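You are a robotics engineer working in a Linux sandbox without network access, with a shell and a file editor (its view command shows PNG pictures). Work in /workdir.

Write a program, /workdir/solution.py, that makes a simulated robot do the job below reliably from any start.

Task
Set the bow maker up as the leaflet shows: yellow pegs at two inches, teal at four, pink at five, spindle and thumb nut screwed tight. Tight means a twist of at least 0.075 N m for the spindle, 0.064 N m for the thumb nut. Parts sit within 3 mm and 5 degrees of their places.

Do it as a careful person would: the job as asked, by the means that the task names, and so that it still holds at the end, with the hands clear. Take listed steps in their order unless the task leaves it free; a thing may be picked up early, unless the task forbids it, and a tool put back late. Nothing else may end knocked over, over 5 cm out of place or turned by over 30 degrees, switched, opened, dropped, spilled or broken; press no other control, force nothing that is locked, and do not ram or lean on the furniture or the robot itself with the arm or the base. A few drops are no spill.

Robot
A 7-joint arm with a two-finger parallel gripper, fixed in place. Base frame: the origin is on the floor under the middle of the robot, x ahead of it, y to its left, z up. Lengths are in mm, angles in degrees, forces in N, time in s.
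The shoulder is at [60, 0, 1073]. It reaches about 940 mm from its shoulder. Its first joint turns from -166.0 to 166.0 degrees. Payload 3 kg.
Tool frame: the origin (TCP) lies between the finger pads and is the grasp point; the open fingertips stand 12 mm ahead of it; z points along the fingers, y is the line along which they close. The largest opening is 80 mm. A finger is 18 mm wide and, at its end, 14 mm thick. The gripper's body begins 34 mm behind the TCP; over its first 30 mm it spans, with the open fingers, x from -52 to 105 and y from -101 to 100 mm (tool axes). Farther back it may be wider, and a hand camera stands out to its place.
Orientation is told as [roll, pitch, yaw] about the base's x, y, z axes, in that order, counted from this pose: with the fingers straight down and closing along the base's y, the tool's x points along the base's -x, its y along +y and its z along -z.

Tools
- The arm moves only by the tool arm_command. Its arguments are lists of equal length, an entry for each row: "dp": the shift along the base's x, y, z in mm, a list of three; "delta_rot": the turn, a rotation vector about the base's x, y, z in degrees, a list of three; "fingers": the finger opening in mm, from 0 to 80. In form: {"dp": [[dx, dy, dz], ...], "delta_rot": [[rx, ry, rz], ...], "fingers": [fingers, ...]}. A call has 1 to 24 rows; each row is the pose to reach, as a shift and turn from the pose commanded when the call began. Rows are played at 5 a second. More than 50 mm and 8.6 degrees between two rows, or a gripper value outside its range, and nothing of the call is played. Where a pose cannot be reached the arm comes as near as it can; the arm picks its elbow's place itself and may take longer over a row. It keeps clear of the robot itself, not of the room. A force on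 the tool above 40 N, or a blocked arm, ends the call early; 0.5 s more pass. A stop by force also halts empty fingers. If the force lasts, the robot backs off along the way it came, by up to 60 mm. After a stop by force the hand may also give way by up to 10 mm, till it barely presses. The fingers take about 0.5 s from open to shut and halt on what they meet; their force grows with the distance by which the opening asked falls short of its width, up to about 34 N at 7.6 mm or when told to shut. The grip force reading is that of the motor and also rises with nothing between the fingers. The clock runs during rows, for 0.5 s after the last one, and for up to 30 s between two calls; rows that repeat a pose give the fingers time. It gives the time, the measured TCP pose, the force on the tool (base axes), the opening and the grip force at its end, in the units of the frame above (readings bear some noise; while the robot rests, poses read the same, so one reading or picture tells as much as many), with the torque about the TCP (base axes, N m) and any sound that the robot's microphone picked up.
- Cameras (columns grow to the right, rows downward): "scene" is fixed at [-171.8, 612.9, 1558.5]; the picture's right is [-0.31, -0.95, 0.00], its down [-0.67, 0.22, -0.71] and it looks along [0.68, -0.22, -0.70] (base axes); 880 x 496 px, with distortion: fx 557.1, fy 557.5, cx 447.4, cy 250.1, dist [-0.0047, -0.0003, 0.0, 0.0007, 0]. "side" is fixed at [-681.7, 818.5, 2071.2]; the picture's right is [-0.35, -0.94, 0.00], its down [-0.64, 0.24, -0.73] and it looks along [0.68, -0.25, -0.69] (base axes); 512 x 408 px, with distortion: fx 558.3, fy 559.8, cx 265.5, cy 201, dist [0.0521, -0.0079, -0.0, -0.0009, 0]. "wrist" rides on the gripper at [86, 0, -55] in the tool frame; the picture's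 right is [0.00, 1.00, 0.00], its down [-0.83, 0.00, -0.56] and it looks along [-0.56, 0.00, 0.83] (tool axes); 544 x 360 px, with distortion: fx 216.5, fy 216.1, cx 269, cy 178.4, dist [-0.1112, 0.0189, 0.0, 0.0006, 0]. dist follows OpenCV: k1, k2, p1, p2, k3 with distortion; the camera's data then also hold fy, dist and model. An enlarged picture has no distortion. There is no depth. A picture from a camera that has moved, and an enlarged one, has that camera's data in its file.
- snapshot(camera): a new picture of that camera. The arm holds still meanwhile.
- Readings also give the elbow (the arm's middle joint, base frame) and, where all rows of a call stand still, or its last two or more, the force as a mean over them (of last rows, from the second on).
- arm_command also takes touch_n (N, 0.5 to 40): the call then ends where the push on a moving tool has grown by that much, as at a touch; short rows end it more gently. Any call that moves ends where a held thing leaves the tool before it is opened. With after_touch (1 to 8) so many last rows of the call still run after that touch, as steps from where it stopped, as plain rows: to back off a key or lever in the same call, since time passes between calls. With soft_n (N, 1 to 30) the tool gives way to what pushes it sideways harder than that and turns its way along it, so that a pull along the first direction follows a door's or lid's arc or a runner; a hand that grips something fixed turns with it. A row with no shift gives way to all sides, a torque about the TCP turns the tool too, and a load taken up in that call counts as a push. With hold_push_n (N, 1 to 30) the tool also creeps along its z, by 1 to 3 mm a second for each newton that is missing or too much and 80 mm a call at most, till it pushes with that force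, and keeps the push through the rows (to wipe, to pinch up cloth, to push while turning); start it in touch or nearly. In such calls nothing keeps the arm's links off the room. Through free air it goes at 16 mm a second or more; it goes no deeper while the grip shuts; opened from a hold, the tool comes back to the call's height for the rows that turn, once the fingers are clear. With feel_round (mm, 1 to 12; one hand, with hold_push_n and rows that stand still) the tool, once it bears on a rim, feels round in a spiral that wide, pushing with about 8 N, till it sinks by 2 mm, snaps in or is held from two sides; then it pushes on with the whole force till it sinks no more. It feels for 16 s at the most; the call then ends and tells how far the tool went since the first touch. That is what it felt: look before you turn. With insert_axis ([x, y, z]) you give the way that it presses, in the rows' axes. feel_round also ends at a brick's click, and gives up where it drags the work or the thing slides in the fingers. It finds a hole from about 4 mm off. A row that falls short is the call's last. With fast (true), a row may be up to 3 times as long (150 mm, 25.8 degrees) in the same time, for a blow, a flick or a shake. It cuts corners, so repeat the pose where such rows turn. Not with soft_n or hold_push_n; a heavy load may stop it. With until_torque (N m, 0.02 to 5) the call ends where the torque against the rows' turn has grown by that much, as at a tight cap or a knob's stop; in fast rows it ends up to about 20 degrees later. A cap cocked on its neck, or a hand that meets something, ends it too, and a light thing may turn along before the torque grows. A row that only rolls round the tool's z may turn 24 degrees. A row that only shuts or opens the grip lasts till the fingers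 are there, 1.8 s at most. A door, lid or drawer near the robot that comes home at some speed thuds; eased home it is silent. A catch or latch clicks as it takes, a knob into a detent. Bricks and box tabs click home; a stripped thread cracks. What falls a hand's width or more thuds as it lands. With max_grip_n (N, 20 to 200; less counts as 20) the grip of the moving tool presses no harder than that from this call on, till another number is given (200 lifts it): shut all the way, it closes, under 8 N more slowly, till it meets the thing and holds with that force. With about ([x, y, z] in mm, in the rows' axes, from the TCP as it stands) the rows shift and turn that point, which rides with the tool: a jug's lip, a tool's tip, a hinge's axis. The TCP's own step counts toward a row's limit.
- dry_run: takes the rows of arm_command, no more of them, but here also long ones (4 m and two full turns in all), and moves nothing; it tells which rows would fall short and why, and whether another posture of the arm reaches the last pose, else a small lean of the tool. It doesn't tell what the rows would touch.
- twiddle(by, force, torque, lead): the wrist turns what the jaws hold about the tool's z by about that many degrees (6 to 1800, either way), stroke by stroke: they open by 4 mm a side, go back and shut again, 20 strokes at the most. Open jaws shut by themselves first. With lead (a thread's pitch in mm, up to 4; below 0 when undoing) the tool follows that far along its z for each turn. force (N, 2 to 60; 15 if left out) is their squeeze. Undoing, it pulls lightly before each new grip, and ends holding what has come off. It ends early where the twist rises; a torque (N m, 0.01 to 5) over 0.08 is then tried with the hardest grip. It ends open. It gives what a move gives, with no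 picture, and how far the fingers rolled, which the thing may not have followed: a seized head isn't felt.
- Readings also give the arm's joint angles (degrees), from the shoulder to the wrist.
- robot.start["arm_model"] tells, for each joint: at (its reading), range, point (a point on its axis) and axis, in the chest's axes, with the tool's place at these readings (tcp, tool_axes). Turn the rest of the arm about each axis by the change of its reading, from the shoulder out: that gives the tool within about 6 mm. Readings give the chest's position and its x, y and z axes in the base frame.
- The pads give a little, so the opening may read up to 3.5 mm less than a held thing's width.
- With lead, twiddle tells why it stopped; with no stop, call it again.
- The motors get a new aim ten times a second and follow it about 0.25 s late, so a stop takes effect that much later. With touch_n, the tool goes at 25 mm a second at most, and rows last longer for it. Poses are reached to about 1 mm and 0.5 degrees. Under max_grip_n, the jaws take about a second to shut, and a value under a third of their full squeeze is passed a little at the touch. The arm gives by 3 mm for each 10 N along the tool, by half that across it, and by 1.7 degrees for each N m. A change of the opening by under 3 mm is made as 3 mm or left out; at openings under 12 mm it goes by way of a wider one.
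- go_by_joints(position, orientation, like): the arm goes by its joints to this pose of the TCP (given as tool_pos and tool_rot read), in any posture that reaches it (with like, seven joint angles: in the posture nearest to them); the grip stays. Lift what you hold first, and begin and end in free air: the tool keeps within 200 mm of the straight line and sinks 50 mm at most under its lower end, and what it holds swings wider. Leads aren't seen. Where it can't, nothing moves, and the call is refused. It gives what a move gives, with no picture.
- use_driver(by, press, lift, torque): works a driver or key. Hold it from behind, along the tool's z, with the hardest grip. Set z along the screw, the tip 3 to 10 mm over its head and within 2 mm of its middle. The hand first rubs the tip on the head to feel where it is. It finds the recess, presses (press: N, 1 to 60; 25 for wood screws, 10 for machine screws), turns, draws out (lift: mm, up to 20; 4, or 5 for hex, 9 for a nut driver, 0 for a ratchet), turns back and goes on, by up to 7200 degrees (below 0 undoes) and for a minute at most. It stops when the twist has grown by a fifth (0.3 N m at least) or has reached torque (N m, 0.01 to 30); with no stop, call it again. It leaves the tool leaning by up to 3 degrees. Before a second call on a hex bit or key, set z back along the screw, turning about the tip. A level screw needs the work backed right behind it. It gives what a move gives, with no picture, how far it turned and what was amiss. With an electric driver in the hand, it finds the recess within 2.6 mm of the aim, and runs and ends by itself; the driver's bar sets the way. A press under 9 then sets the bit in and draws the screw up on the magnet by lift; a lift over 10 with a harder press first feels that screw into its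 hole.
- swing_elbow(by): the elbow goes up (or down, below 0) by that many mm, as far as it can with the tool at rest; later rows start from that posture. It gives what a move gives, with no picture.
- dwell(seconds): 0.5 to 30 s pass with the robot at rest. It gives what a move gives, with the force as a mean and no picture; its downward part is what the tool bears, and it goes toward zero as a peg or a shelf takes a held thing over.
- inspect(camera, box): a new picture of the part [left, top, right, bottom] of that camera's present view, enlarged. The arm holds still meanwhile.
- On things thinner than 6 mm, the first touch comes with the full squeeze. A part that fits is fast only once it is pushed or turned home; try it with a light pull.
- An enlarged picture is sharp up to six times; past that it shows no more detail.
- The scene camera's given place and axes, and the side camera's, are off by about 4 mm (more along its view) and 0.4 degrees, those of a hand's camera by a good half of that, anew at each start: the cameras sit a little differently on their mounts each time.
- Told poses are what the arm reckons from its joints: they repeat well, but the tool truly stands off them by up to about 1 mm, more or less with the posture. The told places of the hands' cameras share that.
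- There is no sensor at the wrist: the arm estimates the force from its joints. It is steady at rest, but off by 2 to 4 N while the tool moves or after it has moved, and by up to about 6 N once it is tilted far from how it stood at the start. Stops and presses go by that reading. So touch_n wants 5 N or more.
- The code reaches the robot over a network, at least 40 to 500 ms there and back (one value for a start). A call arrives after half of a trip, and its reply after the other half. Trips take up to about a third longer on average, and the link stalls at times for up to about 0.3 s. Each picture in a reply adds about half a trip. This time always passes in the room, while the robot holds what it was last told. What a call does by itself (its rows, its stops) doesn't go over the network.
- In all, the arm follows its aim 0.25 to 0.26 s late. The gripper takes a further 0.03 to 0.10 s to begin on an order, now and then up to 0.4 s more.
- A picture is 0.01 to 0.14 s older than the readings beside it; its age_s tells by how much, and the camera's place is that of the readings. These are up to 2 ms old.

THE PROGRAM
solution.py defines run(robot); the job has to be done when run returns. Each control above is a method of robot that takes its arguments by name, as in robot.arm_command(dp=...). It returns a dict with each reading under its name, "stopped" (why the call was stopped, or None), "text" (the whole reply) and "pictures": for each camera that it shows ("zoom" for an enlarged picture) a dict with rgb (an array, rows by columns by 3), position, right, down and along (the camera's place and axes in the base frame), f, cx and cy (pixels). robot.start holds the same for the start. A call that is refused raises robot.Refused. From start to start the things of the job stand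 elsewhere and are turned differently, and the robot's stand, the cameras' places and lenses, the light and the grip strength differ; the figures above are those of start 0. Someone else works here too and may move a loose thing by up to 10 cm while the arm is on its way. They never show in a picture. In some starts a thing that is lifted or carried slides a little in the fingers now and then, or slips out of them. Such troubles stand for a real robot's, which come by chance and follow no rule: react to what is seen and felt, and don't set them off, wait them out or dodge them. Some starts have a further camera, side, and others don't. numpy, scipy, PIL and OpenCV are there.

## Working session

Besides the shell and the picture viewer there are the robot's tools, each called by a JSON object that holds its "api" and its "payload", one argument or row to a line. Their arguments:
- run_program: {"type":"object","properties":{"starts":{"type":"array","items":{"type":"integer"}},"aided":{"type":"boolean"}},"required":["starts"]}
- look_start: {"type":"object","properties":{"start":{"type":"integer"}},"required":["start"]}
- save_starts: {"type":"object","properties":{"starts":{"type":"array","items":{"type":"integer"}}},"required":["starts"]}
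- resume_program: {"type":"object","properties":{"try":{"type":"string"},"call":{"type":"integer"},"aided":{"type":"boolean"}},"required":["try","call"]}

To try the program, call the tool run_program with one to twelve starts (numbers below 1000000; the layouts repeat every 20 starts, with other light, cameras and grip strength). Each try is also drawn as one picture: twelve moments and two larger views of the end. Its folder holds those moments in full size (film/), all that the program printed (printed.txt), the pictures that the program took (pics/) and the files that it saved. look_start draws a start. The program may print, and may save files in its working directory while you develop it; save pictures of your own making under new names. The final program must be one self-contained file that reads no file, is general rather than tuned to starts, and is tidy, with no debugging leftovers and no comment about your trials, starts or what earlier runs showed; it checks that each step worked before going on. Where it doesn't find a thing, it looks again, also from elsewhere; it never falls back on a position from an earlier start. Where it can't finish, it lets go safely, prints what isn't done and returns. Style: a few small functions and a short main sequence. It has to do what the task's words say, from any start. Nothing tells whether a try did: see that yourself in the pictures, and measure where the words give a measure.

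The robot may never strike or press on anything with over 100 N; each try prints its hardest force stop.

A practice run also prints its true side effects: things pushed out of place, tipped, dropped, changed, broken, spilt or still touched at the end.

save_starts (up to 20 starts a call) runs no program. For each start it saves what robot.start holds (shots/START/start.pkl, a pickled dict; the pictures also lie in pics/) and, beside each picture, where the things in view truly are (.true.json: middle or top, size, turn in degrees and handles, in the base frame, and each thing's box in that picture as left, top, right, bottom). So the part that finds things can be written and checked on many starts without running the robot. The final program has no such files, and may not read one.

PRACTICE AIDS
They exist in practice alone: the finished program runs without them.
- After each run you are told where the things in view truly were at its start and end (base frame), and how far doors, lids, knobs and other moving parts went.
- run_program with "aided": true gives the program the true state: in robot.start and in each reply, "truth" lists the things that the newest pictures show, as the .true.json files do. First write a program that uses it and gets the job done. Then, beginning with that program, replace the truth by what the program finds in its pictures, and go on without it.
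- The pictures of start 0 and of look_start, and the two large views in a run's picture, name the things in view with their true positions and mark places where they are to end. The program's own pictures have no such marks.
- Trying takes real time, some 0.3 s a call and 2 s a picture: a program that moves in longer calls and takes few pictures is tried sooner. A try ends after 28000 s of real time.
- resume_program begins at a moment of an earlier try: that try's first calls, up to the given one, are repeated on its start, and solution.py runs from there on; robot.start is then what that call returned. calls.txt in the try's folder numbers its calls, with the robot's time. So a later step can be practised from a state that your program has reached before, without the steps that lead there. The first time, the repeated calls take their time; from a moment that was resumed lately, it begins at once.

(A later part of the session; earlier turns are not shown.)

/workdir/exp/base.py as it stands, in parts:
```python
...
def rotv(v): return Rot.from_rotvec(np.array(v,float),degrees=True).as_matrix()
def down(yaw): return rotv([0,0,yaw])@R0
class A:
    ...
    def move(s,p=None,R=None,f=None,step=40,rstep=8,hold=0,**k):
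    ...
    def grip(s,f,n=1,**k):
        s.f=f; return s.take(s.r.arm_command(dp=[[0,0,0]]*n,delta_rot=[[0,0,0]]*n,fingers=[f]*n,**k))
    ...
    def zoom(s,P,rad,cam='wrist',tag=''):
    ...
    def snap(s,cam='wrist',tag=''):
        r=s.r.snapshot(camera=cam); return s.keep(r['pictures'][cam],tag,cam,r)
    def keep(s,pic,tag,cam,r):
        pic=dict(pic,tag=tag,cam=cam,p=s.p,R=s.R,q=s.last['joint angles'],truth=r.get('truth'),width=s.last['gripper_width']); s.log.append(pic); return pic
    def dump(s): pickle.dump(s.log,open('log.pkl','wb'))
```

```bash
cd /workdir
mkdir -p dev; cat > build.sh <<'E'
#!/bin/bash
cd /workdir
python3 - "$@" <<'P'
import sys,glob
parts=[open(f).read().strip('\n') for f in sorted(glob.glob('src/*.py'))+sys.argv[1:]]
open('solution.py','w').write('\n\n\n'.join(parts)+'\n')
P
python3 -c "import solution"
E
chmod +x build.sh
cat > src/10_geometry.py <<'E'
"""Sets the bow maker up as its leaflet shows. Lengths are in mm, angles in degrees."""
import itertools
from dataclasses import dataclass, replace

import cv2
import numpy as np
from scipy.optimize import least_squares
from scipy.spatial.transform import Rotation


class Failure(Exception):
    """A step did not work."""


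# ---------------------------------------------------------------- poses (4 x 4 matrices)

X, Y, Z = np.eye(3)


def pose(place=(0, 0, 0), turn=(0, 0, 0)):
    result = np.eye(4)
    result[:3, :3] = cv2.Rodrigues(np.radians(np.asarray(turn, float)))[0]
    result[:3, 3] = place
    return result


def spin(turn):
    return pose(turn=turn)


def placed(frame, place):
    result = frame.copy()
    result[:3, 3] = place
    return result


def inverse(frame):
    return np.linalg.inv(frame)


def apply(frame, points):
    return np.asarray(points, float) @ frame[:3, :3].T + frame[:3, 3]


def length(vectors):
    return np.linalg.norm(vectors, axis=-1)


def unit(vectors):
    return vectors / np.maximum(length(vectors), 1e-9)[..., None]


def heading(vector):
    return np.degrees(np.arctan2(vector[1], vector[0]))


def wrap(angle):
    return (angle + 180) % 360 - 180


def turn_of(frame):
    return Rotation.from_matrix(frame[:3, :3]).as_rotvec(degrees=True)


def turn_between(start, end):
    """The least turn that takes one direction to another."""
    axis = np.cross(start, end)
    return unit(axis) * np.degrees(np.arctan2(length(axis), start @ end))


def tilt_of(frame):
    return np.degrees(np.arccos(np.clip(frame[2, 2], -1, 1)))


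def grid(xs, ys, z=0.0):
    x, y = np.meshgrid(xs, ys)
    return np.stack([x, y, np.full(x.shape, z)], axis=-1)


def circle(count):
    angles = np.arange(count) * 2 * np.pi / count
    return np.stack([np.cos(angles), np.sin(angles), 0 * angles], axis=-1)
E
cat > src/30_view.py <<'E'
# ---------------------------------------------------------------- pictures

class View:
    """A picture with its camera's pose (axes: right, down, along)."""

    def __init__(self, picture, frame=None):
        self.picture = picture
        self.rgb = np.asarray(picture["rgb"], np.float32)
        self.size = np.array(self.rgb.shape[1::-1])
        self.frame = self.told_frame() if frame is None else frame

    def told_frame(self):
        axes = np.array([self.picture[name] for name in ("right", "down", "along")]).T
        return pose(self.picture["position"], turn_of(axes))

    @property
    def eye(self):
        return self.frame[:3, 3]

    def project(self, points):
        lens = self.picture
        local = (np.asarray(points, float) - self.eye) @ self.frame[:3, :3]
        flat = local[..., :2] / np.maximum(local[..., 2:], 1e-3)
        if "dist" in lens:
            k1, k2, p1, p2, k3 = lens["dist"]
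            flat = np.clip(flat, -9, 9)
            r2 = np.minimum((flat ** 2).sum(-1, keepdims=True), 3.5)
            flat = (flat * (1 + r2 * (k1 + r2 * (k2 + r2 * k3)))
                    + 2 * flat.prod(-1, keepdims=True) * [p1, p2] + (r2 + 2 * flat ** 2) * [p2, p1])
        return flat * [lens["f"], lens.get("fy", lens["f"])] + [lens["cx"], lens["cy"]]

    def scale(self, points):
        """Pixels to the millimetre at these points."""
        return self.picture["f"] / np.maximum((points - self.eye) @ self.frame[:3, 2], 1)

    def contains(self, pixels, border=1):
        return ((pixels >= border) & (pixels <= self.size - 1 - border)).all(-1)

    def box_round(self, points):
        """The part of the picture to enlarge so that it shows these points."""
        pixels = np.clip(self.project(points).reshape(-1, 2), 0, self.size)
        low, high = pixels.min(0), pixels.max(0)
        half = self.size / 2 * np.clip(((high - low) / self.size).max(), 1 / 6, 1)
        middle = np.clip((low + high) / 2, half, self.size - half)
        return [int(round(edge)) for edge in (*(middle - half), *(middle + half))]


def sample(image, pixels):
    """The image's values at a two-dimensional array of pixel places."""
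    pixels = np.clip(pixels, -9, 9000).astype(np.float32)
    return cv2.remap(image, pixels, None, cv2.INTER_LINEAR, borderMode=cv2.BORDER_REPLICATE)
E
cat > dev/collect.py <<'E'
DOWN = spin(180 * Y)
INCH=25.4
HOLES=INCH*np.array([-5,-4,-3,-2,2,3,4,5])
def search_board(view, height):
    step = 3.0
    plane = grid(np.arange(-900, 1100, step), np.arange(-1000, 1000, step), height)
    pixels = view.project(plane)
    shade = np.log(sample(view.rgb[..., 0], pixels) + 8)
    spots = np.minimum(cv2.morphologyEx(shade, cv2.MORPH_BLACKHAT, np.ones((7, 7))), 0.6) * view.contains(pixels)
    dark = np.array([(u, v) for u in HOLES for v in (0, -35)] + [(0,10.5),(0,-10.5),(-158,5),(-158,-5),(-210,-6)])
    patch = grid(*[np.arange(-86, 87) * step] * 2)
    best = (0, None)
    for yaw in range(0, 360, 3):
        local = apply(spin(-yaw * Z), patch)[..., :2]
        inside = (abs(local - [-50, -6]) < [200, 45]).all(-1)
        marked = length(local[:, :, None] - dark).min(-1) < 6.5
        kernel = marked / marked.sum() - 1.5 * inside / inside.sum()
        _, score, _, (column, row) = cv2.minMaxLoc(cv2.filter2D(spots, -1, kernel))
        if score > best[0]:
            best = score, pose(plane[row, column], yaw * Z)
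    return best
import pickle
def run(robot):
    a=A(robot); a.w={k:robot.start['pictures']['wrist'][k] for k in a.w}
    truth=list(robot.start['truth'])
    for c,p in robot.start['pictures'].items(): a.keep(p,'start',c,robot.start)
    sc,B=search_board(View(robot.start['pictures']['scene']),762); y0=heading(B[:3,1]); a.log[0]['board']=B
    try:
        def lookfrom(P,yaw,dist,ang,tilt=0,roll=0):
            R=down(y0+yaw)@rotv([0,tilt,0])@rotv([roll,0,0]); d=R@[-np.sin(np.radians(ang)),0,np.cos(np.radians(ang))]
            a.move(np.array(P)-d*dist-R@[86,0,-55],R,hold=1)
        for u in(250,-50,-350):
            a.move(apply(B,[u,-90,240]),down(y0),hold=1,step=48); truth+=a.snap(tag='survey')['truth']
            for t in a.log[-1]['truth']:
                q=apply(inverse(B),t['centre'])
                if abs(q[0]-u)<=150 and t['name'] in('spindle','thumb nut','wooden disc','dotted ribbon reel','cork washer'): a.zoom(t['centre'],55,tag='far '+t['name'])
        M=apply(B,[0,-30,0])
        for yaw,d,ang,tl,rl in((0,220,20,0,20),(0,220,20,0,-20),(-75,220,25,0,0),(0,230,25,-25,0),(0,190,20,0,0),(75,220,25,0,0)):
            lookfrom(M,yaw,d,ang,tl,rl); a.zoom(M,105,tag='cal')
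        a.move(R=down(y0),f=0); a.grip(0); a.zoom(a.p-3*Z,17,tag='fing'); a.f=80
        T={t['name']:t for t in truth}; a.log[0]['all']=T
        for n in sorted((n for n in T if n in('spindle','thumb nut','wooden disc','dotted ribbon reel','ribbon guide','peg block')),key=lambda n:apply(inverse(B),T[n]['centre'])[0]):
            q=apply(inverse(B),T[n]['centre']); p=apply(B,[q[0],min(q[1]+40,70),125]); r=length(p[:2]-[60,0])
            if r>770: p[:2]=[60,0]+(p[:2]-[60,0])*770/r
            a.move(p,down(y0),hold=1,step=48); a.zoom(T[n]['centre'],{'spindle':60,'ribbon guide':85,'peg block':100}.get(n,42),tag='near '+n)
    finally: a.dump()
E
./build.sh exp/base.py dev/collect.py
```

```text
(no output)
```

{"api": "run_program", "payload": {
  "starts": [1,2,3,5,6,8,10,12,14,15,16,18],
  "aided": true
}}

```text
start 1: the program ran to its end; ended at 50 s after 38 calls; force stops 0; side effects: none; picture: runs/012_start1/film.png
truly, at the start (base frame, mm): tall dowel middle [711.0, 359.0, 799.0], turned -15.0 degrees; tall dowel middle [751.0, 349.0, 799.0], turned -15.0 degrees; loop peg middle [699.0, 317.0, 775.0], turned -15.0 degrees; loop peg middle [718.0, 221.0, 775.0], turned -15.0 degrees; loop peg middle [688.0, 274.0, 775.0], turned -15.0 degrees; loop peg middle [740.0, 306.0, 775.0], turned -15.0 degrees; loop peg middle [677.0, 232.0, 775.0], turned -15.0 degrees; loop peg middle [729.0, 264.0, 775.0], turned -15.0 degrees; ribbon guide middle [301.0, 728.0, 785.0], turned 8.0 degrees; cork washer middle [255.0, 721.0, 766.0], turned -82.0 degrees; dotted ribbon reel middle [259.0, 559.0, 760.0], turned -90.0 degrees; wooden disc middle [564.0, 586.0, 745.0], turned -53.0 degrees; spindle middle [409.0, 714.0, 750.0], turned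 168.0 degrees; thumb nut middle [478.0, 400.0, 747.0], turned 90.0 degrees; spindle block middle [299.0, 728.0, 756.0], turned -82.0 degrees
truly, at the end (base frame, mm): tall dowel middle [711.0, 359.0, 799.0], turned -15.0 degrees; tall dowel middle [751.0, 349.0, 799.0], turned -15.0 degrees; loop peg middle [699.0, 317.0, 775.0], turned -15.0 degrees; loop peg middle [718.0, 221.0, 775.0], turned -15.0 degrees; loop peg middle [688.0, 274.0, 775.0], turned -15.0 degrees; loop peg middle [740.0, 306.0, 775.0], turned -15.0 degrees; loop peg middle [677.0, 232.0, 775.0], turned -15.0 degrees; loop peg middle [729.0, 264.0, 775.0], turned -15.0 degrees; ribbon guide middle [301.0, 728.0, 785.0], turned 8.0 degrees; cork washer middle [255.0, 721.0, 766.0], turned -82.0 degrees; dotted ribbon reel middle [259.0, 559.0, 760.0], turned -90.0 degrees; wooden disc middle [564.0, 586.0, 745.0], turned -53.0 degrees; spindle middle [409.0, 714.0, 750.0], turned 168.0 degrees; thumb nut middle [478.0, 400.0, 747.0], turned 90.0 degrees; peg block middle [714.0, 290.0, 748.0], turned -15.0 degrees; leaflet middle [671.0, 643.0, 888.0], turned -45.0 degrees

start 2: the program ran to its end; ended at 60 s after 38 calls; force stops 0; side effects: none; picture: runs/012_start2/film.png
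truly, at the start (base frame, mm): tall dowel middle [772.0, 280.0, 799.0], turned -20.0 degrees; tall dowel middle [812.0, 266.0, 799.0], turned -20.0 degrees; loop peg middle [757.0, 239.0, 775.0], turned -20.0 degrees; loop peg middle [767.0, 142.0, 775.0], turned -20.0 degrees; loop peg middle [742.0, 197.0, 775.0], turned -20.0 degrees; loop peg middle [797.0, 224.0, 775.0], turned -20.0 degrees; loop peg middle [727.0, 156.0, 775.0], turned -20.0 degrees; loop peg middle [782.0, 183.0, 775.0], turned -20.0 degrees; ribbon guide middle [353.0, 647.0, 785.0], turned 45.0 degrees; cork washer middle [320.0, 614.0, 766.0], turned -45.0 degrees; dotted ribbon reel middle [720.0, 410.0, 760.0], turned 83.0 degrees; wooden disc middle [407.0, 392.0, 745.0], turned 80.0 degrees; spindle middle [399.0, 614.0, 750.0], turned -21.0 degrees; thumb nut middle [489.0, 310.0, 747.0], turned 139.0 degrees
truly, at the end (base frame, mm): tall dowel middle [772.0, 280.0, 799.0], turned -20.0 degrees; tall dowel middle [812.0, 266.0, 799.0], turned -20.0 degrees; loop peg middle [757.0, 239.0, 775.0], turned -20.0 degrees; loop peg middle [767.0, 142.0, 775.0], turned -20.0 degrees; loop peg middle [742.0, 197.0, 775.0], turned -20.0 degrees; loop peg middle [797.0, 224.0, 775.0], turned -20.0 degrees; loop peg middle [727.0, 156.0, 775.0], turned -20.0 degrees; loop peg middle [782.0, 183.0, 775.0], turned -20.0 degrees; ribbon guide middle [353.0, 647.0, 785.0], turned 45.0 degrees; cork washer middle [320.0, 614.0, 766.0], turned -45.0 degrees; dotted ribbon reel middle [720.0, 410.0, 760.0], turned 83.0 degrees; wooden disc middle [407.0, 392.0, 745.0], turned 80.0 degrees; spindle middle [399.0, 614.0, 750.0], turned -21.0 degrees; thumb nut middle [489.0, 310.0, 747.0],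 turned 139.0 degrees; peg block middle [770.0, 211.0, 748.0], turned -20.0 degrees; leaflet middle [695.0, 613.0, 888.0], turned -49.0 degrees

start 3: the program ran to its end; ended at 46 s after 38 calls; force stops 0; side effects: none; picture: runs/012_start3/film.png
truly, at the start (base frame, mm): tall dowel middle [777.0, 314.0, 799.0], turned -59.0 degrees; tall dowel middle [799.0, 278.0, 799.0], turned -59.0 degrees; loop peg middle [739.0, 292.0, 775.0], turned -59.0 degrees; loop peg middle [686.0, 210.0, 775.0], turned -59.0 degrees; loop peg middle [702.0, 269.0, 775.0], turned -59.0 degrees; loop peg middle [761.0, 256.0, 775.0], turned -59.0 degrees; loop peg middle [664.0, 246.0, 775.0], turned -59.0 degrees; loop peg middle [723.0, 233.0, 775.0], turned -59.0 degrees; ribbon guide middle [302.0, 730.0, 785.0], turned 82.0 degrees; cork washer middle [296.0, 685.0, 766.0], turned -8.0 degrees; dotted ribbon reel middle [649.0, 501.0, 760.0], turned 107.0 degrees; wooden disc middle [355.0, 394.0, 745.0], turned -122.0 degrees; spindle middle [410.0, 656.0, 751.0], turned -65.0 degrees; thumb nut middle [506.0, 315.0, 747.0], turned -52.0 degrees
truly, at the end (base frame, mm): tall dowel middle [777.0, 314.0, 799.0], turned -59.0 degrees; tall dowel middle [799.0, 278.0, 799.0], turned -59.0 degrees; loop peg middle [739.0, 292.0, 775.0], turned -59.0 degrees; loop peg middle [686.0, 210.0, 775.0], turned -59.0 degrees; loop peg middle [702.0, 269.0, 775.0], turned -59.0 degrees; loop peg middle [761.0, 256.0, 775.0], turned -59.0 degrees; loop peg middle [664.0, 246.0, 775.0], turned -59.0 degrees; loop peg middle [723.0, 233.0, 775.0], turned -59.0 degrees; ribbon guide middle [302.0, 730.0, 785.0], turned 82.0 degrees; cork washer middle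 [296.0, 685.0, 766.0], turned -8.0 degrees; dotted ribbon reel middle [649.0, 501.0, 760.0], turned 107.0 degrees; wooden disc middle [355.0, 394.0, 745.0], turned -122.0 degrees; spindle middle [410.0, 656.0, 751.0], turned -65.0 degrees; thumb nut middle [506.0, 315.0, 747.0], turned -52.0 degrees; peg block middle [731.0, 262.0, 748.0], turned -59.0 degrees; leaflet middle [753.0, 562.0, 888.0], turned -44.0 degrees

start 5: the program ran to its end; ended at 49 s after 38 calls; force stops 0; side effects: none; picture: runs/012_start5/film.png
truly, at the start (base frame, mm): tall dowel middle [805.0, 331.0, 799.0], turned -46.0 degrees; tall dowel middle [834.0, 301.0, 799.0], turned -46.0 degrees; loop peg middle [773.0, 300.0, 775.0], turned -46.0 degrees; loop peg middle [739.0, 209.0, 775.0], turned -46.0 degrees; loop peg middle [741.0, 270.0, 775.0], turned -46.0 degrees; loop peg middle [802.0, 270.0, 775.0], turned -46.0 degrees; loop peg middle [710.0, 239.0, 775.0], turned -46.0 degrees; loop peg middle [770.0, 239.0, 775.0], turned -46.0 degrees; ribbon guide middle [269.0, 576.0, 785.0], turned 65.0 degrees; cork washer middle [249.0, 534.0, 766.0], turned -25.0 degrees; dotted ribbon reel middle [599.0, 515.0, 760.0], turned -164.0 degrees; wooden disc middle [612.0, 185.0, 745.0], turned -70.0 degrees; spindle middle [450.0, 639.0, 750.0], turned -33.0 degrees; thumb nut middle [508.0, 287.0, 747.0], turned -13.0 degrees; spindle block middle [268.0, 574.0, 756.0], turned -25.0 degrees
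truly, at the end (base frame, mm): tall dowel middle [805.0, 331.0, 799.0], turned -46.0 degrees; tall dowel middle [834.0, 301.0, 799.0], turned -46.0 degrees; loop peg middle [773.0, 300.0, 775.0], turned -46.0 degrees; loop peg middle [739.0, 209.0, 775.0], turned -46.0 degrees; loop peg middle [741.0, 270.0, 775.0], turned -46.0 degrees; loop peg middle [802.0, 270.0, 775.0], turned -46.0 degrees; loop peg middle [710.0, 239.0, 775.0], turned -46.0 degrees; loop peg middle [770.0, 239.0, 775.0], turned -46.0 degrees; ribbon guide middle [269.0, 576.0, 785.0], turned 65.0 degrees; cork washer middle [249.0, 534.0, 766.0], turned -25.0 degrees; dotted ribbon reel middle [599.0, 515.0, 760.0], turned -164.0 degrees; wooden disc middle [612.0, 185.0, 745.0], turned -70.0 degrees; spindle middle [450.0, 639.0, 750.0], turned -33.0 degrees; thumb nut middle [508.0, 287.0, 747.0], turned -13.0 degrees; peg block middle [772.0, 270.0, 748.0], turned -46.0 degrees; leaflet middle [687.0, 634.0, 888.0], turned -45.0 degrees

start 6: the program ran to its end; ended at 44 s after 38 calls; force stops 0; side effects: none; picture: runs/012_start6/film.png
truly, at the start (base frame, mm): tall dowel middle [768.0, 195.0, 799.0], turned -56.0 degrees; tall dowel middle [792.0, 160.0, 799.0], turned -56.0 degrees; loop peg middle [732.0, 170.0, 775.0], turned -56.0 degrees; loop peg middle [683.0, 86.0, 775.0], turned -56.0 degrees; loop peg middle [695.0, 145.0, 775.0], turned -56.0 degrees; loop peg middle [755.0, 135.0, 775.0], turned -56.0 degrees; loop peg middle [659.0, 121.0, 775.0], turned -56.0 degrees; loop peg middle [719.0, 111.0, 775.0], turned -56.0 degrees; ribbon guide middle [338.0, 611.0, 785.0], turned 47.0 degrees; cork washer middle [307.0, 578.0, 766.0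], turned -43.0 degrees; dotted ribbon reel middle [260.0, 428.0, 760.0], turned 158.0 degrees; wooden disc middle [357.0, 317.0, 745.0], turned 136.0 degrees; spindle middle [527.0, 442.0, 750.0], turned 138.0 degrees; thumb nut middle [527.0, 112.0, 747.0], turned -72.0 degrees; leaflet middle [650.0, 515.0, 888.0], turned -49.0 degrees; spindle block middle [337.0, 610.0, 756.0], turned -43.0 degrees
truly, at the end (base frame, mm): tall dowel middle [768.0, 195.0, 799.0], turned -56.0 degrees; tall dowel middle [792.0, 160.0, 799.0], turned -56.0 degrees; loop peg middle [732.0, 170.0, 775.0], turned -56.0 degrees; loop peg middle [683.0, 86.0, 775.0], turned -56.0 degrees; loop peg middle [695.0, 145.0, 775.0], turned -56.0 degrees; loop peg middle [755.0, 135.0, 775.0], turned -56.0 degrees; loop peg middle [659.0, 121.0, 775.0], turned -56.0 degrees; loop peg middle [719.0, 111.0, 775.0], turned -56.0 degrees; ribbon guide middle [338.0, 611.0, 785.0], turned 47.0 degrees; cork washer middle [307.0, 578.0, 766.0], turned -43.0 degrees; dotted ribbon reel middle [260.0, 428.0, 760.0], turned 158.0 degrees; wooden disc middle [357.0, 317.0, 745.0], turned 136.0 degrees; spindle middle [527.0, 442.0, 750.0], turned 138.0 degrees; thumb nut middle [527.0, 112.0, 747.0], turned -72.0 degrees; peg block middle [725.0, 140.0, 748.0], turned -56.0 degrees; leaflet middle [650.0, 515.0, 888.0], turned -49.0 degrees

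start 8: the program ran to its end; ended at 53 s after 38 calls; force stops 0; side effects: none; picture: runs/012_start8/film.png
truly, at the start (base frame, mm): tall dowel middle [626.0, 150.0, 799.0], turned -33.0 degrees; tall dowel middle [661.0, 128.0, 799.0], turned -33.0 degrees; loop peg middle [602.0, 114.0, 775.0], turned -33.0 degrees; loop peg middle [589.0, 17.0, 775.0], turned -33.0 degrees; loop peg middle [578.0, 77.0, 775.0], turned -33.0 degrees; loop peg middle [637.0, 91.0, 775.0], turned -33.0 degrees; loop peg middle [554.0, 40.0, 775.0], turned -33.0 degrees; loop peg middle [613.0, 54.0, 775.0], turned -33.0 degrees; ribbon guide middle [266.0, 560.0, 785.0], turned 26.0 degrees; cork washer middle [224.0, 540.0, 766.0], turned -64.0 degrees; dotted ribbon reel middle [622.0, 312.0, 760.0], turned -21.0 degrees; wooden disc middle [260.0, 306.0, 745.0], turned -85.0 degrees; spindle middle [507.0, 447.0, 750.0], turned -59.0 degrees; thumb nut middle [499.0, 122.0, 747.0], turned -78.0 degrees; peg block middle [607.0, 84.0, 748.0], turned -33.0 degrees; leaflet middle [600.0, 501.0, 888.0], turned -45.0 degrees
truly, at the end (base frame, mm): tall dowel middle [626.0, 150.0, 799.0], turned -33.0 degrees; tall dowel middle [661.0, 128.0, 799.0], turned -33.0 degrees; loop peg middle [602.0, 114.0, 775.0], turned -33.0 degrees; loop peg middle [589.0, 17.0, 775.0], turned -33.0 degrees; loop peg middle [578.0, 77.0, 775.0], turned -33.0 degrees; loop peg middle [637.0, 91.0, 775.0], turned -33.0 degrees; loop peg middle [554.0, 40.0, 775.0], turned -33.0 degrees; loop peg middle [613.0, 54.0, 775.0], turned -33.0 degrees; ribbon guide middle [266.0, 560.0, 785.0], turned 26.0 degrees; cork washer middle [224.0, 540.0, 766.0], turned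 -64.0 degrees; dotted ribbon reel middle [622.0, 312.0, 760.0], turned -21.0 degrees; wooden disc middle [260.0, 306.0, 745.0], turned -85.0 degrees; spindle middle [507.0, 447.0, 750.0], turned -59.0 degrees; thumb nut middle [499.0, 122.0, 747.0], turned -78.0 degrees; peg block middle [607.0, 84.0, 748.0], turned -33.0 degrees; leaflet middle [600.0, 501.0, 888.0], turned -45.0 degrees

start 10: the program ran to its end; ended at 43 s after 38 calls; force stops 0; side effects: none; picture: runs/012_start10/film.png
truly, at the start (base frame, mm): tall dowel middle [620.0, 232.0, 799.0], turned -27.0 degrees; tall dowel middle [657.0, 213.0, 799.0], turned -27.0 degrees; loop peg middle [600.0, 193.0, 775.0], turned -27.0 degrees; loop peg middle [598.0, 95.0, 775.0], turned -27.0 degrees; loop peg middle [581.0, 153.0, 775.0], turned -27.0 degrees; loop peg middle [638.0, 174.0, 775.0], turned -27.0 degrees; loop peg middle [561.0, 114.0, 775.0], turned -27.0 degrees; loop peg middle [618.0, 135.0, 775.0], turned -27.0 degrees; ribbon guide middle [258.0, 679.0, 785.0], turned 56.0 degrees; cork washer middle [232.0, 641.0, 766.0], turned -34.0 degrees; dotted ribbon reel middle [340.0, 305.0, 760.0], turned 18.0 degrees; wooden disc middle [421.0, 244.0, 745.0], turned 1.0 degrees; spindle middle [297.0, 578.0, 750.0], turned -19.0 degrees; thumb nut middle [463.0, 178.0, 747.0], turned -97.0 degrees; peg block middle [609.0, 164.0, 748.0], turned -27.0 degrees; leaflet middle [532.0, 623.0, 888.0], turned -45.0 degrees
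truly, at the end (base frame, mm): tall dowel middle [620.0, 232.0, 799.0], turned -27.0 degrees; tall dowel middle [657.0, 213.0, 799.0], turned -27.0 degrees; loop peg middle [600.0, 193.0, 775.0], turned -27.0 degrees; loop peg middle [598.0, 95.0, 775.0], turned -27.0 degrees; loop peg middle [581.0, 153.0, 775.0], turned -27.0 degrees; loop peg middle [638.0, 174.0, 775.0], turned -27.0 degrees; loop peg middle [561.0, 114.0, 775.0], turned -27.0 degrees; loop peg middle [618.0, 135.0, 775.0], turned -27.0 degrees; ribbon guide middle [258.0, 679.0, 785.0], turned 56.0 degrees; cork washer middle [232.0, 641.0, 766.0], turned -34.0 degrees; dotted ribbon reel middle [340.0, 305.0, 760.0], turned 18.0 degrees; wooden disc middle [421.0, 244.0, 745.0], turned 1.0 degrees; spindle middle [297.0, 578.0, 750.0], turned -19.0 degrees; thumb nut middle [463.0, 178.0, 747.0], turned -97.0 degrees; peg block middle [609.0, 164.0, 748.0], turned -27.0 degrees; leaflet middle [532.0, 623.0, 888.0], turned -45.0 degrees

start 12: the program ran to its end; ended at 45 s after 38 calls; force stops 0; side effects: none; picture: runs/012_start12/film.png
truly, at the start (base frame, mm): tall dowel middle [831.0, 222.0, 799.0], turned -33.0 degrees; tall dowel middle [866.0, 199.0, 799.0], turned -33.0 degrees; loop peg middle [807.0, 185.0, 775.0], turned -33.0 degrees; loop peg middle [794.0, 89.0, 775.0], turned -33.0 degrees; loop peg middle [783.0, 148.0, 775.0], turned -33.0 degrees; loop peg middle [842.0, 162.0, 775.0], turned -33.0 degrees; loop peg middle [759.0, 112.0, 775.0], turned -33.0 degrees; loop peg middle [818.0, 125.0, 775.0], turned -33.0 degrees; ribbon guide middle [376.0, 589.0, 785.0], turned 56.0 degrees; cork washer middle [350.0, 551.0, 766.0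], turned -34.0 degrees; dotted ribbon reel middle [416.0, 300.0, 760.0], turned -134.0 degrees; wooden disc middle [503.0, 243.0, 745.0], turned -76.0 degrees; spindle middle [520.0, 520.0, 750.0], turned -155.0 degrees; thumb nut middle [570.0, 181.0, 747.0], turned -96.0 degrees; leaflet middle [701.0, 496.0, 888.0], turned -44.0 degrees; spindle block middle [375.0, 587.0, 756.0], turned -34.0 degrees
truly, at the end (base frame, mm): tall dowel middle [831.0, 222.0, 799.0], turned -33.0 degrees; tall dowel middle [866.0, 199.0, 799.0], turned -33.0 degrees; loop peg middle [807.0, 185.0, 775.0], turned -33.0 degrees; loop peg middle [794.0, 89.0, 775.0], turned -33.0 degrees; loop peg middle [783.0, 148.0, 775.0], turned -33.0 degrees; loop peg middle [842.0, 162.0, 775.0], turned -33.0 degrees; loop peg middle [759.0, 112.0, 775.0], turned -33.0 degrees; loop peg middle [818.0, 125.0, 775.0], turned -33.0 degrees; ribbon guide middle [376.0, 589.0, 785.0], turned 56.0 degrees; cork washer middle [350.0, 551.0, 766.0], turned -34.0 degrees; dotted ribbon reel middle [416.0, 300.0, 760.0], turned -134.0 degrees; wooden disc middle [503.0, 243.0, 745.0], turned -76.0 degrees; spindle middle [520.0, 520.0, 750.0], turned -155.0 degrees; thumb nut middle [570.0, 181.0, 747.0], turned -96.0 degrees; peg block middle [812.0, 155.0, 748.0], turned -33.0 degrees; leaflet middle [701.0, 496.0, 888.0], turned -44.0 degrees

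start 14: the program ran to its end; ended at 54 s after 38 calls; force stops 0; side effects: none; picture: runs/012_start14/film.png
truly, at the start (base frame, mm): tall dowel middle [585.0, -366.0, 799.0], turned -92.0 degrees; tall dowel middle [584.0, -408.0, 799.0], turned -92.0 degrees; loop peg middle [541.0, -364.0, 775.0], turned -92.0 degrees; loop peg middle [452.0, -403.0, 775.0], turned -92.0 degrees; loop peg middle [497.0, -362.0, 775.0], turned -92.0 degrees; loop peg middle [540.0, -406.0, 775.0], turned -92.0 degrees; loop peg middle [453.0, -361.0, 775.0], turned -92.0 degrees; loop peg middle [496.0, -404.0, 775.0], turned -92.0 degrees; ribbon guide middle [567.0, 235.0, 785.0], turned -21.0 degrees; cork washer middle [524.0, 252.0, 766.0], turned -111.0 degrees; dotted ribbon reel middle [401.0, -245.0, 760.0], turned 173.0 degrees; wooden disc middle [396.0, 145.0, 745.0], turned -137.0 degrees; spindle middle [644.0, 8.0, 750.0], turned 146.0 degrees; thumb nut middle [461.0, -165.0, 747.0], turned 102.0 degrees; spindle block middle [565.0, 236.0, 756.0], turned -111.0 degrees; leaflet middle [762.0, 55.0, 888.0], turned -85.0 degrees
truly, at the end (base frame, mm): tall dowel middle [585.0, -366.0, 799.0], turned -92.0 degrees; tall dowel middle [584.0, -408.0, 799.0], turned -92.0 degrees; loop peg middle [541.0, -364.0, 775.0], turned -92.0 degrees; loop peg middle [452.0, -403.0, 775.0], turned -92.0 degrees; loop peg middle [497.0, -362.0, 775.0], turned -92.0 degrees; loop peg middle [540.0, -406.0, 775.0], turned -92.0 degrees; loop peg middle [453.0, -361.0, 775.0], turned -92.0 degrees; loop peg middle [496.0, -404.0, 775.0], turned -92.0 degrees; ribbon guide middle [567.0, 235.0, 785.0], turned -21.0 degrees; cork washer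 middle [524.0, 252.0, 766.0], turned -111.0 degrees; dotted ribbon reel middle [401.0, -245.0, 760.0], turned 173.0 degrees; wooden disc middle [396.0, 145.0, 745.0], turned -137.0 degrees; spindle middle [644.0, 8.0, 750.0], turned 146.0 degrees; thumb nut middle [461.0, -165.0, 747.0], turned 102.0 degrees; peg block middle [519.0, -384.0, 748.0], turned -92.0 degrees

start 15: the program ran to its end; ended at 46 s after 38 calls; force stops 0; side effects: none; picture: runs/012_start15/film.png
truly, at the start (base frame, mm): tall dowel middle [870.0, 247.0, 799.0], turned -62.0 degrees; tall dowel middle [890.0, 211.0, 799.0], turned -62.0 degrees; loop peg middle [831.0, 227.0, 775.0], turned -62.0 degrees; loop peg middle [774.0, 148.0, 775.0], turned -62.0 degrees; loop peg middle [793.0, 206.0, 775.0], turned -62.0 degrees; loop peg middle [851.0, 190.0, 775.0], turned -62.0 degrees; loop peg middle [754.0, 185.0, 775.0], turned -62.0 degrees; loop peg middle [812.0, 169.0, 775.0], turned -62.0 degrees; ribbon guide middle [405.0, 569.0, 785.0], turned 65.0 degrees; cork washer middle [385.0, 527.0, 766.0], turned -25.0 degrees; dotted ribbon reel middle [724.0, 76.0, 760.0], turned -70.0 degrees; wooden disc middle [743.0, 393.0, 745.0], turned -39.0 degrees; spindle middle [623.0, 495.0, 750.0], turned -169.0 degrees; thumb nut middle [551.0, 260.0, 747.0], turned -6.0 degrees
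truly, at the end (base frame, mm): tall dowel middle [870.0, 247.0, 799.0], turned -62.0 degrees; tall dowel middle [890.0, 211.0, 799.0], turned -62.0 degrees; loop peg middle [831.0, 227.0, 775.0], turned -62.0 degrees; loop peg middle [774.0, 148.0, 775.0], turned -62.0 degrees; loop peg middle [793.0, 206.0, 775.0], turned -62.0 degrees; loop peg middle [851.0, 190.0, 775.0], turned -62.0 degrees; loop peg middle [754.0, 185.0, 775.0], turned -62.0 degrees; loop peg middle [812.0, 169.0, 775.0], turned -62.0 degrees; ribbon guide middle [405.0, 569.0, 785.0], turned 65.0 degrees; cork washer middle [385.0, 527.0, 766.0], turned -25.0 degrees; dotted ribbon reel middle [724.0, 76.0, 760.0], turned -70.0 degrees; wooden disc middle [743.0, 393.0, 745.0], turned -39.0 degrees; spindle middle [623.0, 495.0, 750.0], turned -169.0 degrees; thumb nut middle [551.0, 260.0, 747.0], turned -6.0 degrees; peg block middle [822.0, 198.0, 748.0], turned -62.0 degrees; leaflet middle [822.0, 487.0, 888.0], turned -47.0 degrees

start 16: the program ran to its end; ended at 63 s after 38 calls; force stops 0; side effects: none; picture: runs/012_start16/film.png
truly, at the start (base frame, mm): tall dowel middle [752.0, 300.0, 799.0], turned -53.0 degrees; tall dowel middle [777.0, 267.0, 799.0], turned -53.0 degrees; loop peg middle [717.0, 274.0, 775.0], turned -53.0 degrees; loop peg middle [672.0, 187.0, 775.0], turned -53.0 degrees; loop peg middle [682.0, 247.0, 775.0], turned -53.0 degrees; loop peg middle [742.0, 240.0, 775.0], turned -53.0 degrees; loop peg middle [647.0, 221.0, 775.0], turned -53.0 degrees; loop peg middle [707.0, 214.0, 775.0], turned -53.0 degrees; ribbon guide middle [208.0, 625.0, 785.0], turned 72.0 degrees; cork washer middle [193.0, 582.0, 766.0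], turned -18.0 degrees; dotted ribbon reel middle [225.0, 414.0, 760.0], turned -168.0 degrees; wooden disc middle [473.0, 172.0, 745.0], turned -8.0 degrees; spindle middle [293.0, 597.0, 750.0], turned 120.0 degrees; thumb nut middle [571.0, 111.0, 747.0], turned 7.0 degrees; peg block middle [712.0, 244.0, 748.0], turned -53.0 degrees; leaflet middle [563.0, 589.0, 888.0], turned -44.0 degrees
truly, at the end (base frame, mm): tall dowel middle [752.0, 300.0, 799.0], turned -53.0 degrees; tall dowel middle [777.0, 267.0, 799.0], turned -53.0 degrees; loop peg middle [717.0, 274.0, 775.0], turned -53.0 degrees; loop peg middle [672.0, 187.0, 775.0], turned -53.0 degrees; loop peg middle [682.0, 247.0, 775.0], turned -53.0 degrees; loop peg middle [742.0, 240.0, 775.0], turned -53.0 degrees; loop peg middle [647.0, 221.0, 775.0], turned -53.0 degrees; loop peg middle [707.0, 214.0, 775.0], turned -53.0 degrees; ribbon guide middle [208.0, 625.0, 785.0], turned 72.0 degrees; cork washer middle [193.0, 582.0, 766.0], turned -18.0 degrees; dotted ribbon reel middle [225.0, 414.0, 760.0], turned -168.0 degrees; wooden disc middle [473.0, 172.0, 745.0], turned -8.0 degrees; spindle middle [293.0, 597.0, 750.0], turned 120.0 degrees; thumb nut middle [571.0, 111.0, 747.0], turned 7.0 degrees; peg block middle [712.0, 244.0, 748.0], turned -53.0 degrees; leaflet middle [563.0, 589.0, 888.0], turned -44.0 degrees

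start 18: the program ran to its end; ended at 43 s after 38 calls; force stops 0; side effects: none; picture: runs/012_start18/film.png
truly, at the start (base frame, mm): tall dowel middle [743.0, 351.0, 799.0], turned -49.0 degrees; tall dowel middle [771.0, 320.0, 799.0], turned -49.0 degrees; loop peg middle [710.0, 322.0, 775.0], turned -49.0 degrees; loop peg middle [672.0, 233.0, 775.0], turned -49.0 degrees; loop peg middle [677.0, 293.0, 775.0], turned -49.0 degrees; loop peg middle [738.0, 291.0, 775.0], turned -49.0 degrees; loop peg middle [644.0, 264.0, 775.0], turned -49.0 degrees; loop peg middle [705.0, 262.0, 775.0], turned -49.0 degrees; ribbon guide middle [170.0, 589.0, 785.0], turned 24.0 degrees; cork washer middle [128.0, 571.0, 766.0], turned -66.0 degrees; dotted ribbon reel middle [503.0, 154.0, 760.0], turned 149.0 degrees; wooden disc middle [302.0, 340.0, 745.0], turned 35.0 degrees; spindle middle [361.0, 758.0, 750.0], turned 106.0 degrees; thumb nut middle [386.0, 223.0, 747.0], turned 8.0 degrees; peg block middle [707.0, 292.0, 748.0], turned -49.0 degrees; leaflet middle [602.0, 570.0, 888.0], turned -45.0 degrees
truly, at the end (base frame, mm): tall dowel middle [743.0, 351.0, 799.0], turned -49.0 degrees; tall dowel middle [771.0, 320.0, 799.0], turned -49.0 degrees; loop peg middle [710.0, 322.0, 775.0], turned -49.0 degrees; loop peg middle [672.0, 233.0, 775.0], turned -49.0 degrees; loop peg middle [677.0, 293.0, 775.0], turned -49.0 degrees; loop peg middle [738.0, 291.0, 775.0], turned -49.0 degrees; loop peg middle [644.0, 264.0, 775.0], turned -49.0 degrees; loop peg middle [705.0, 262.0, 775.0], turned -49.0 degrees; ribbon guide middle [170.0, 589.0, 785.0], turned 24.0 degrees; cork washer middle [128.0, 571.0, 766.0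], turned -66.0 degrees; dotted ribbon reel middle [503.0, 154.0, 760.0], turned 149.0 degrees; wooden disc middle [302.0, 340.0, 745.0], turned 35.0 degrees; spindle middle [361.0, 758.0, 750.0], turned 106.0 degrees; thumb nut middle [386.0, 223.0, 747.0], turned 8.0 degrees; peg block middle [707.0, 292.0, 748.0], turned -49.0 degrees; leaflet middle [602.0, 570.0, 888.0], turned -45.0 degrees
```

```bash
cd /workdir; ls runs; df -h . | tail -1
```

```text
002_start0
003_start0
004_start0
005_start0
006_start0
007_start0
008_start0
009_start0
010_start0
011_start0
012_start1
012_start10
012_start12
012_start14
012_start15
012_start16
012_start18
012_start2
012_start3
012_start5
012_start6
012_start8
/dev/vda        252G  1.9G   80G   3% /
```

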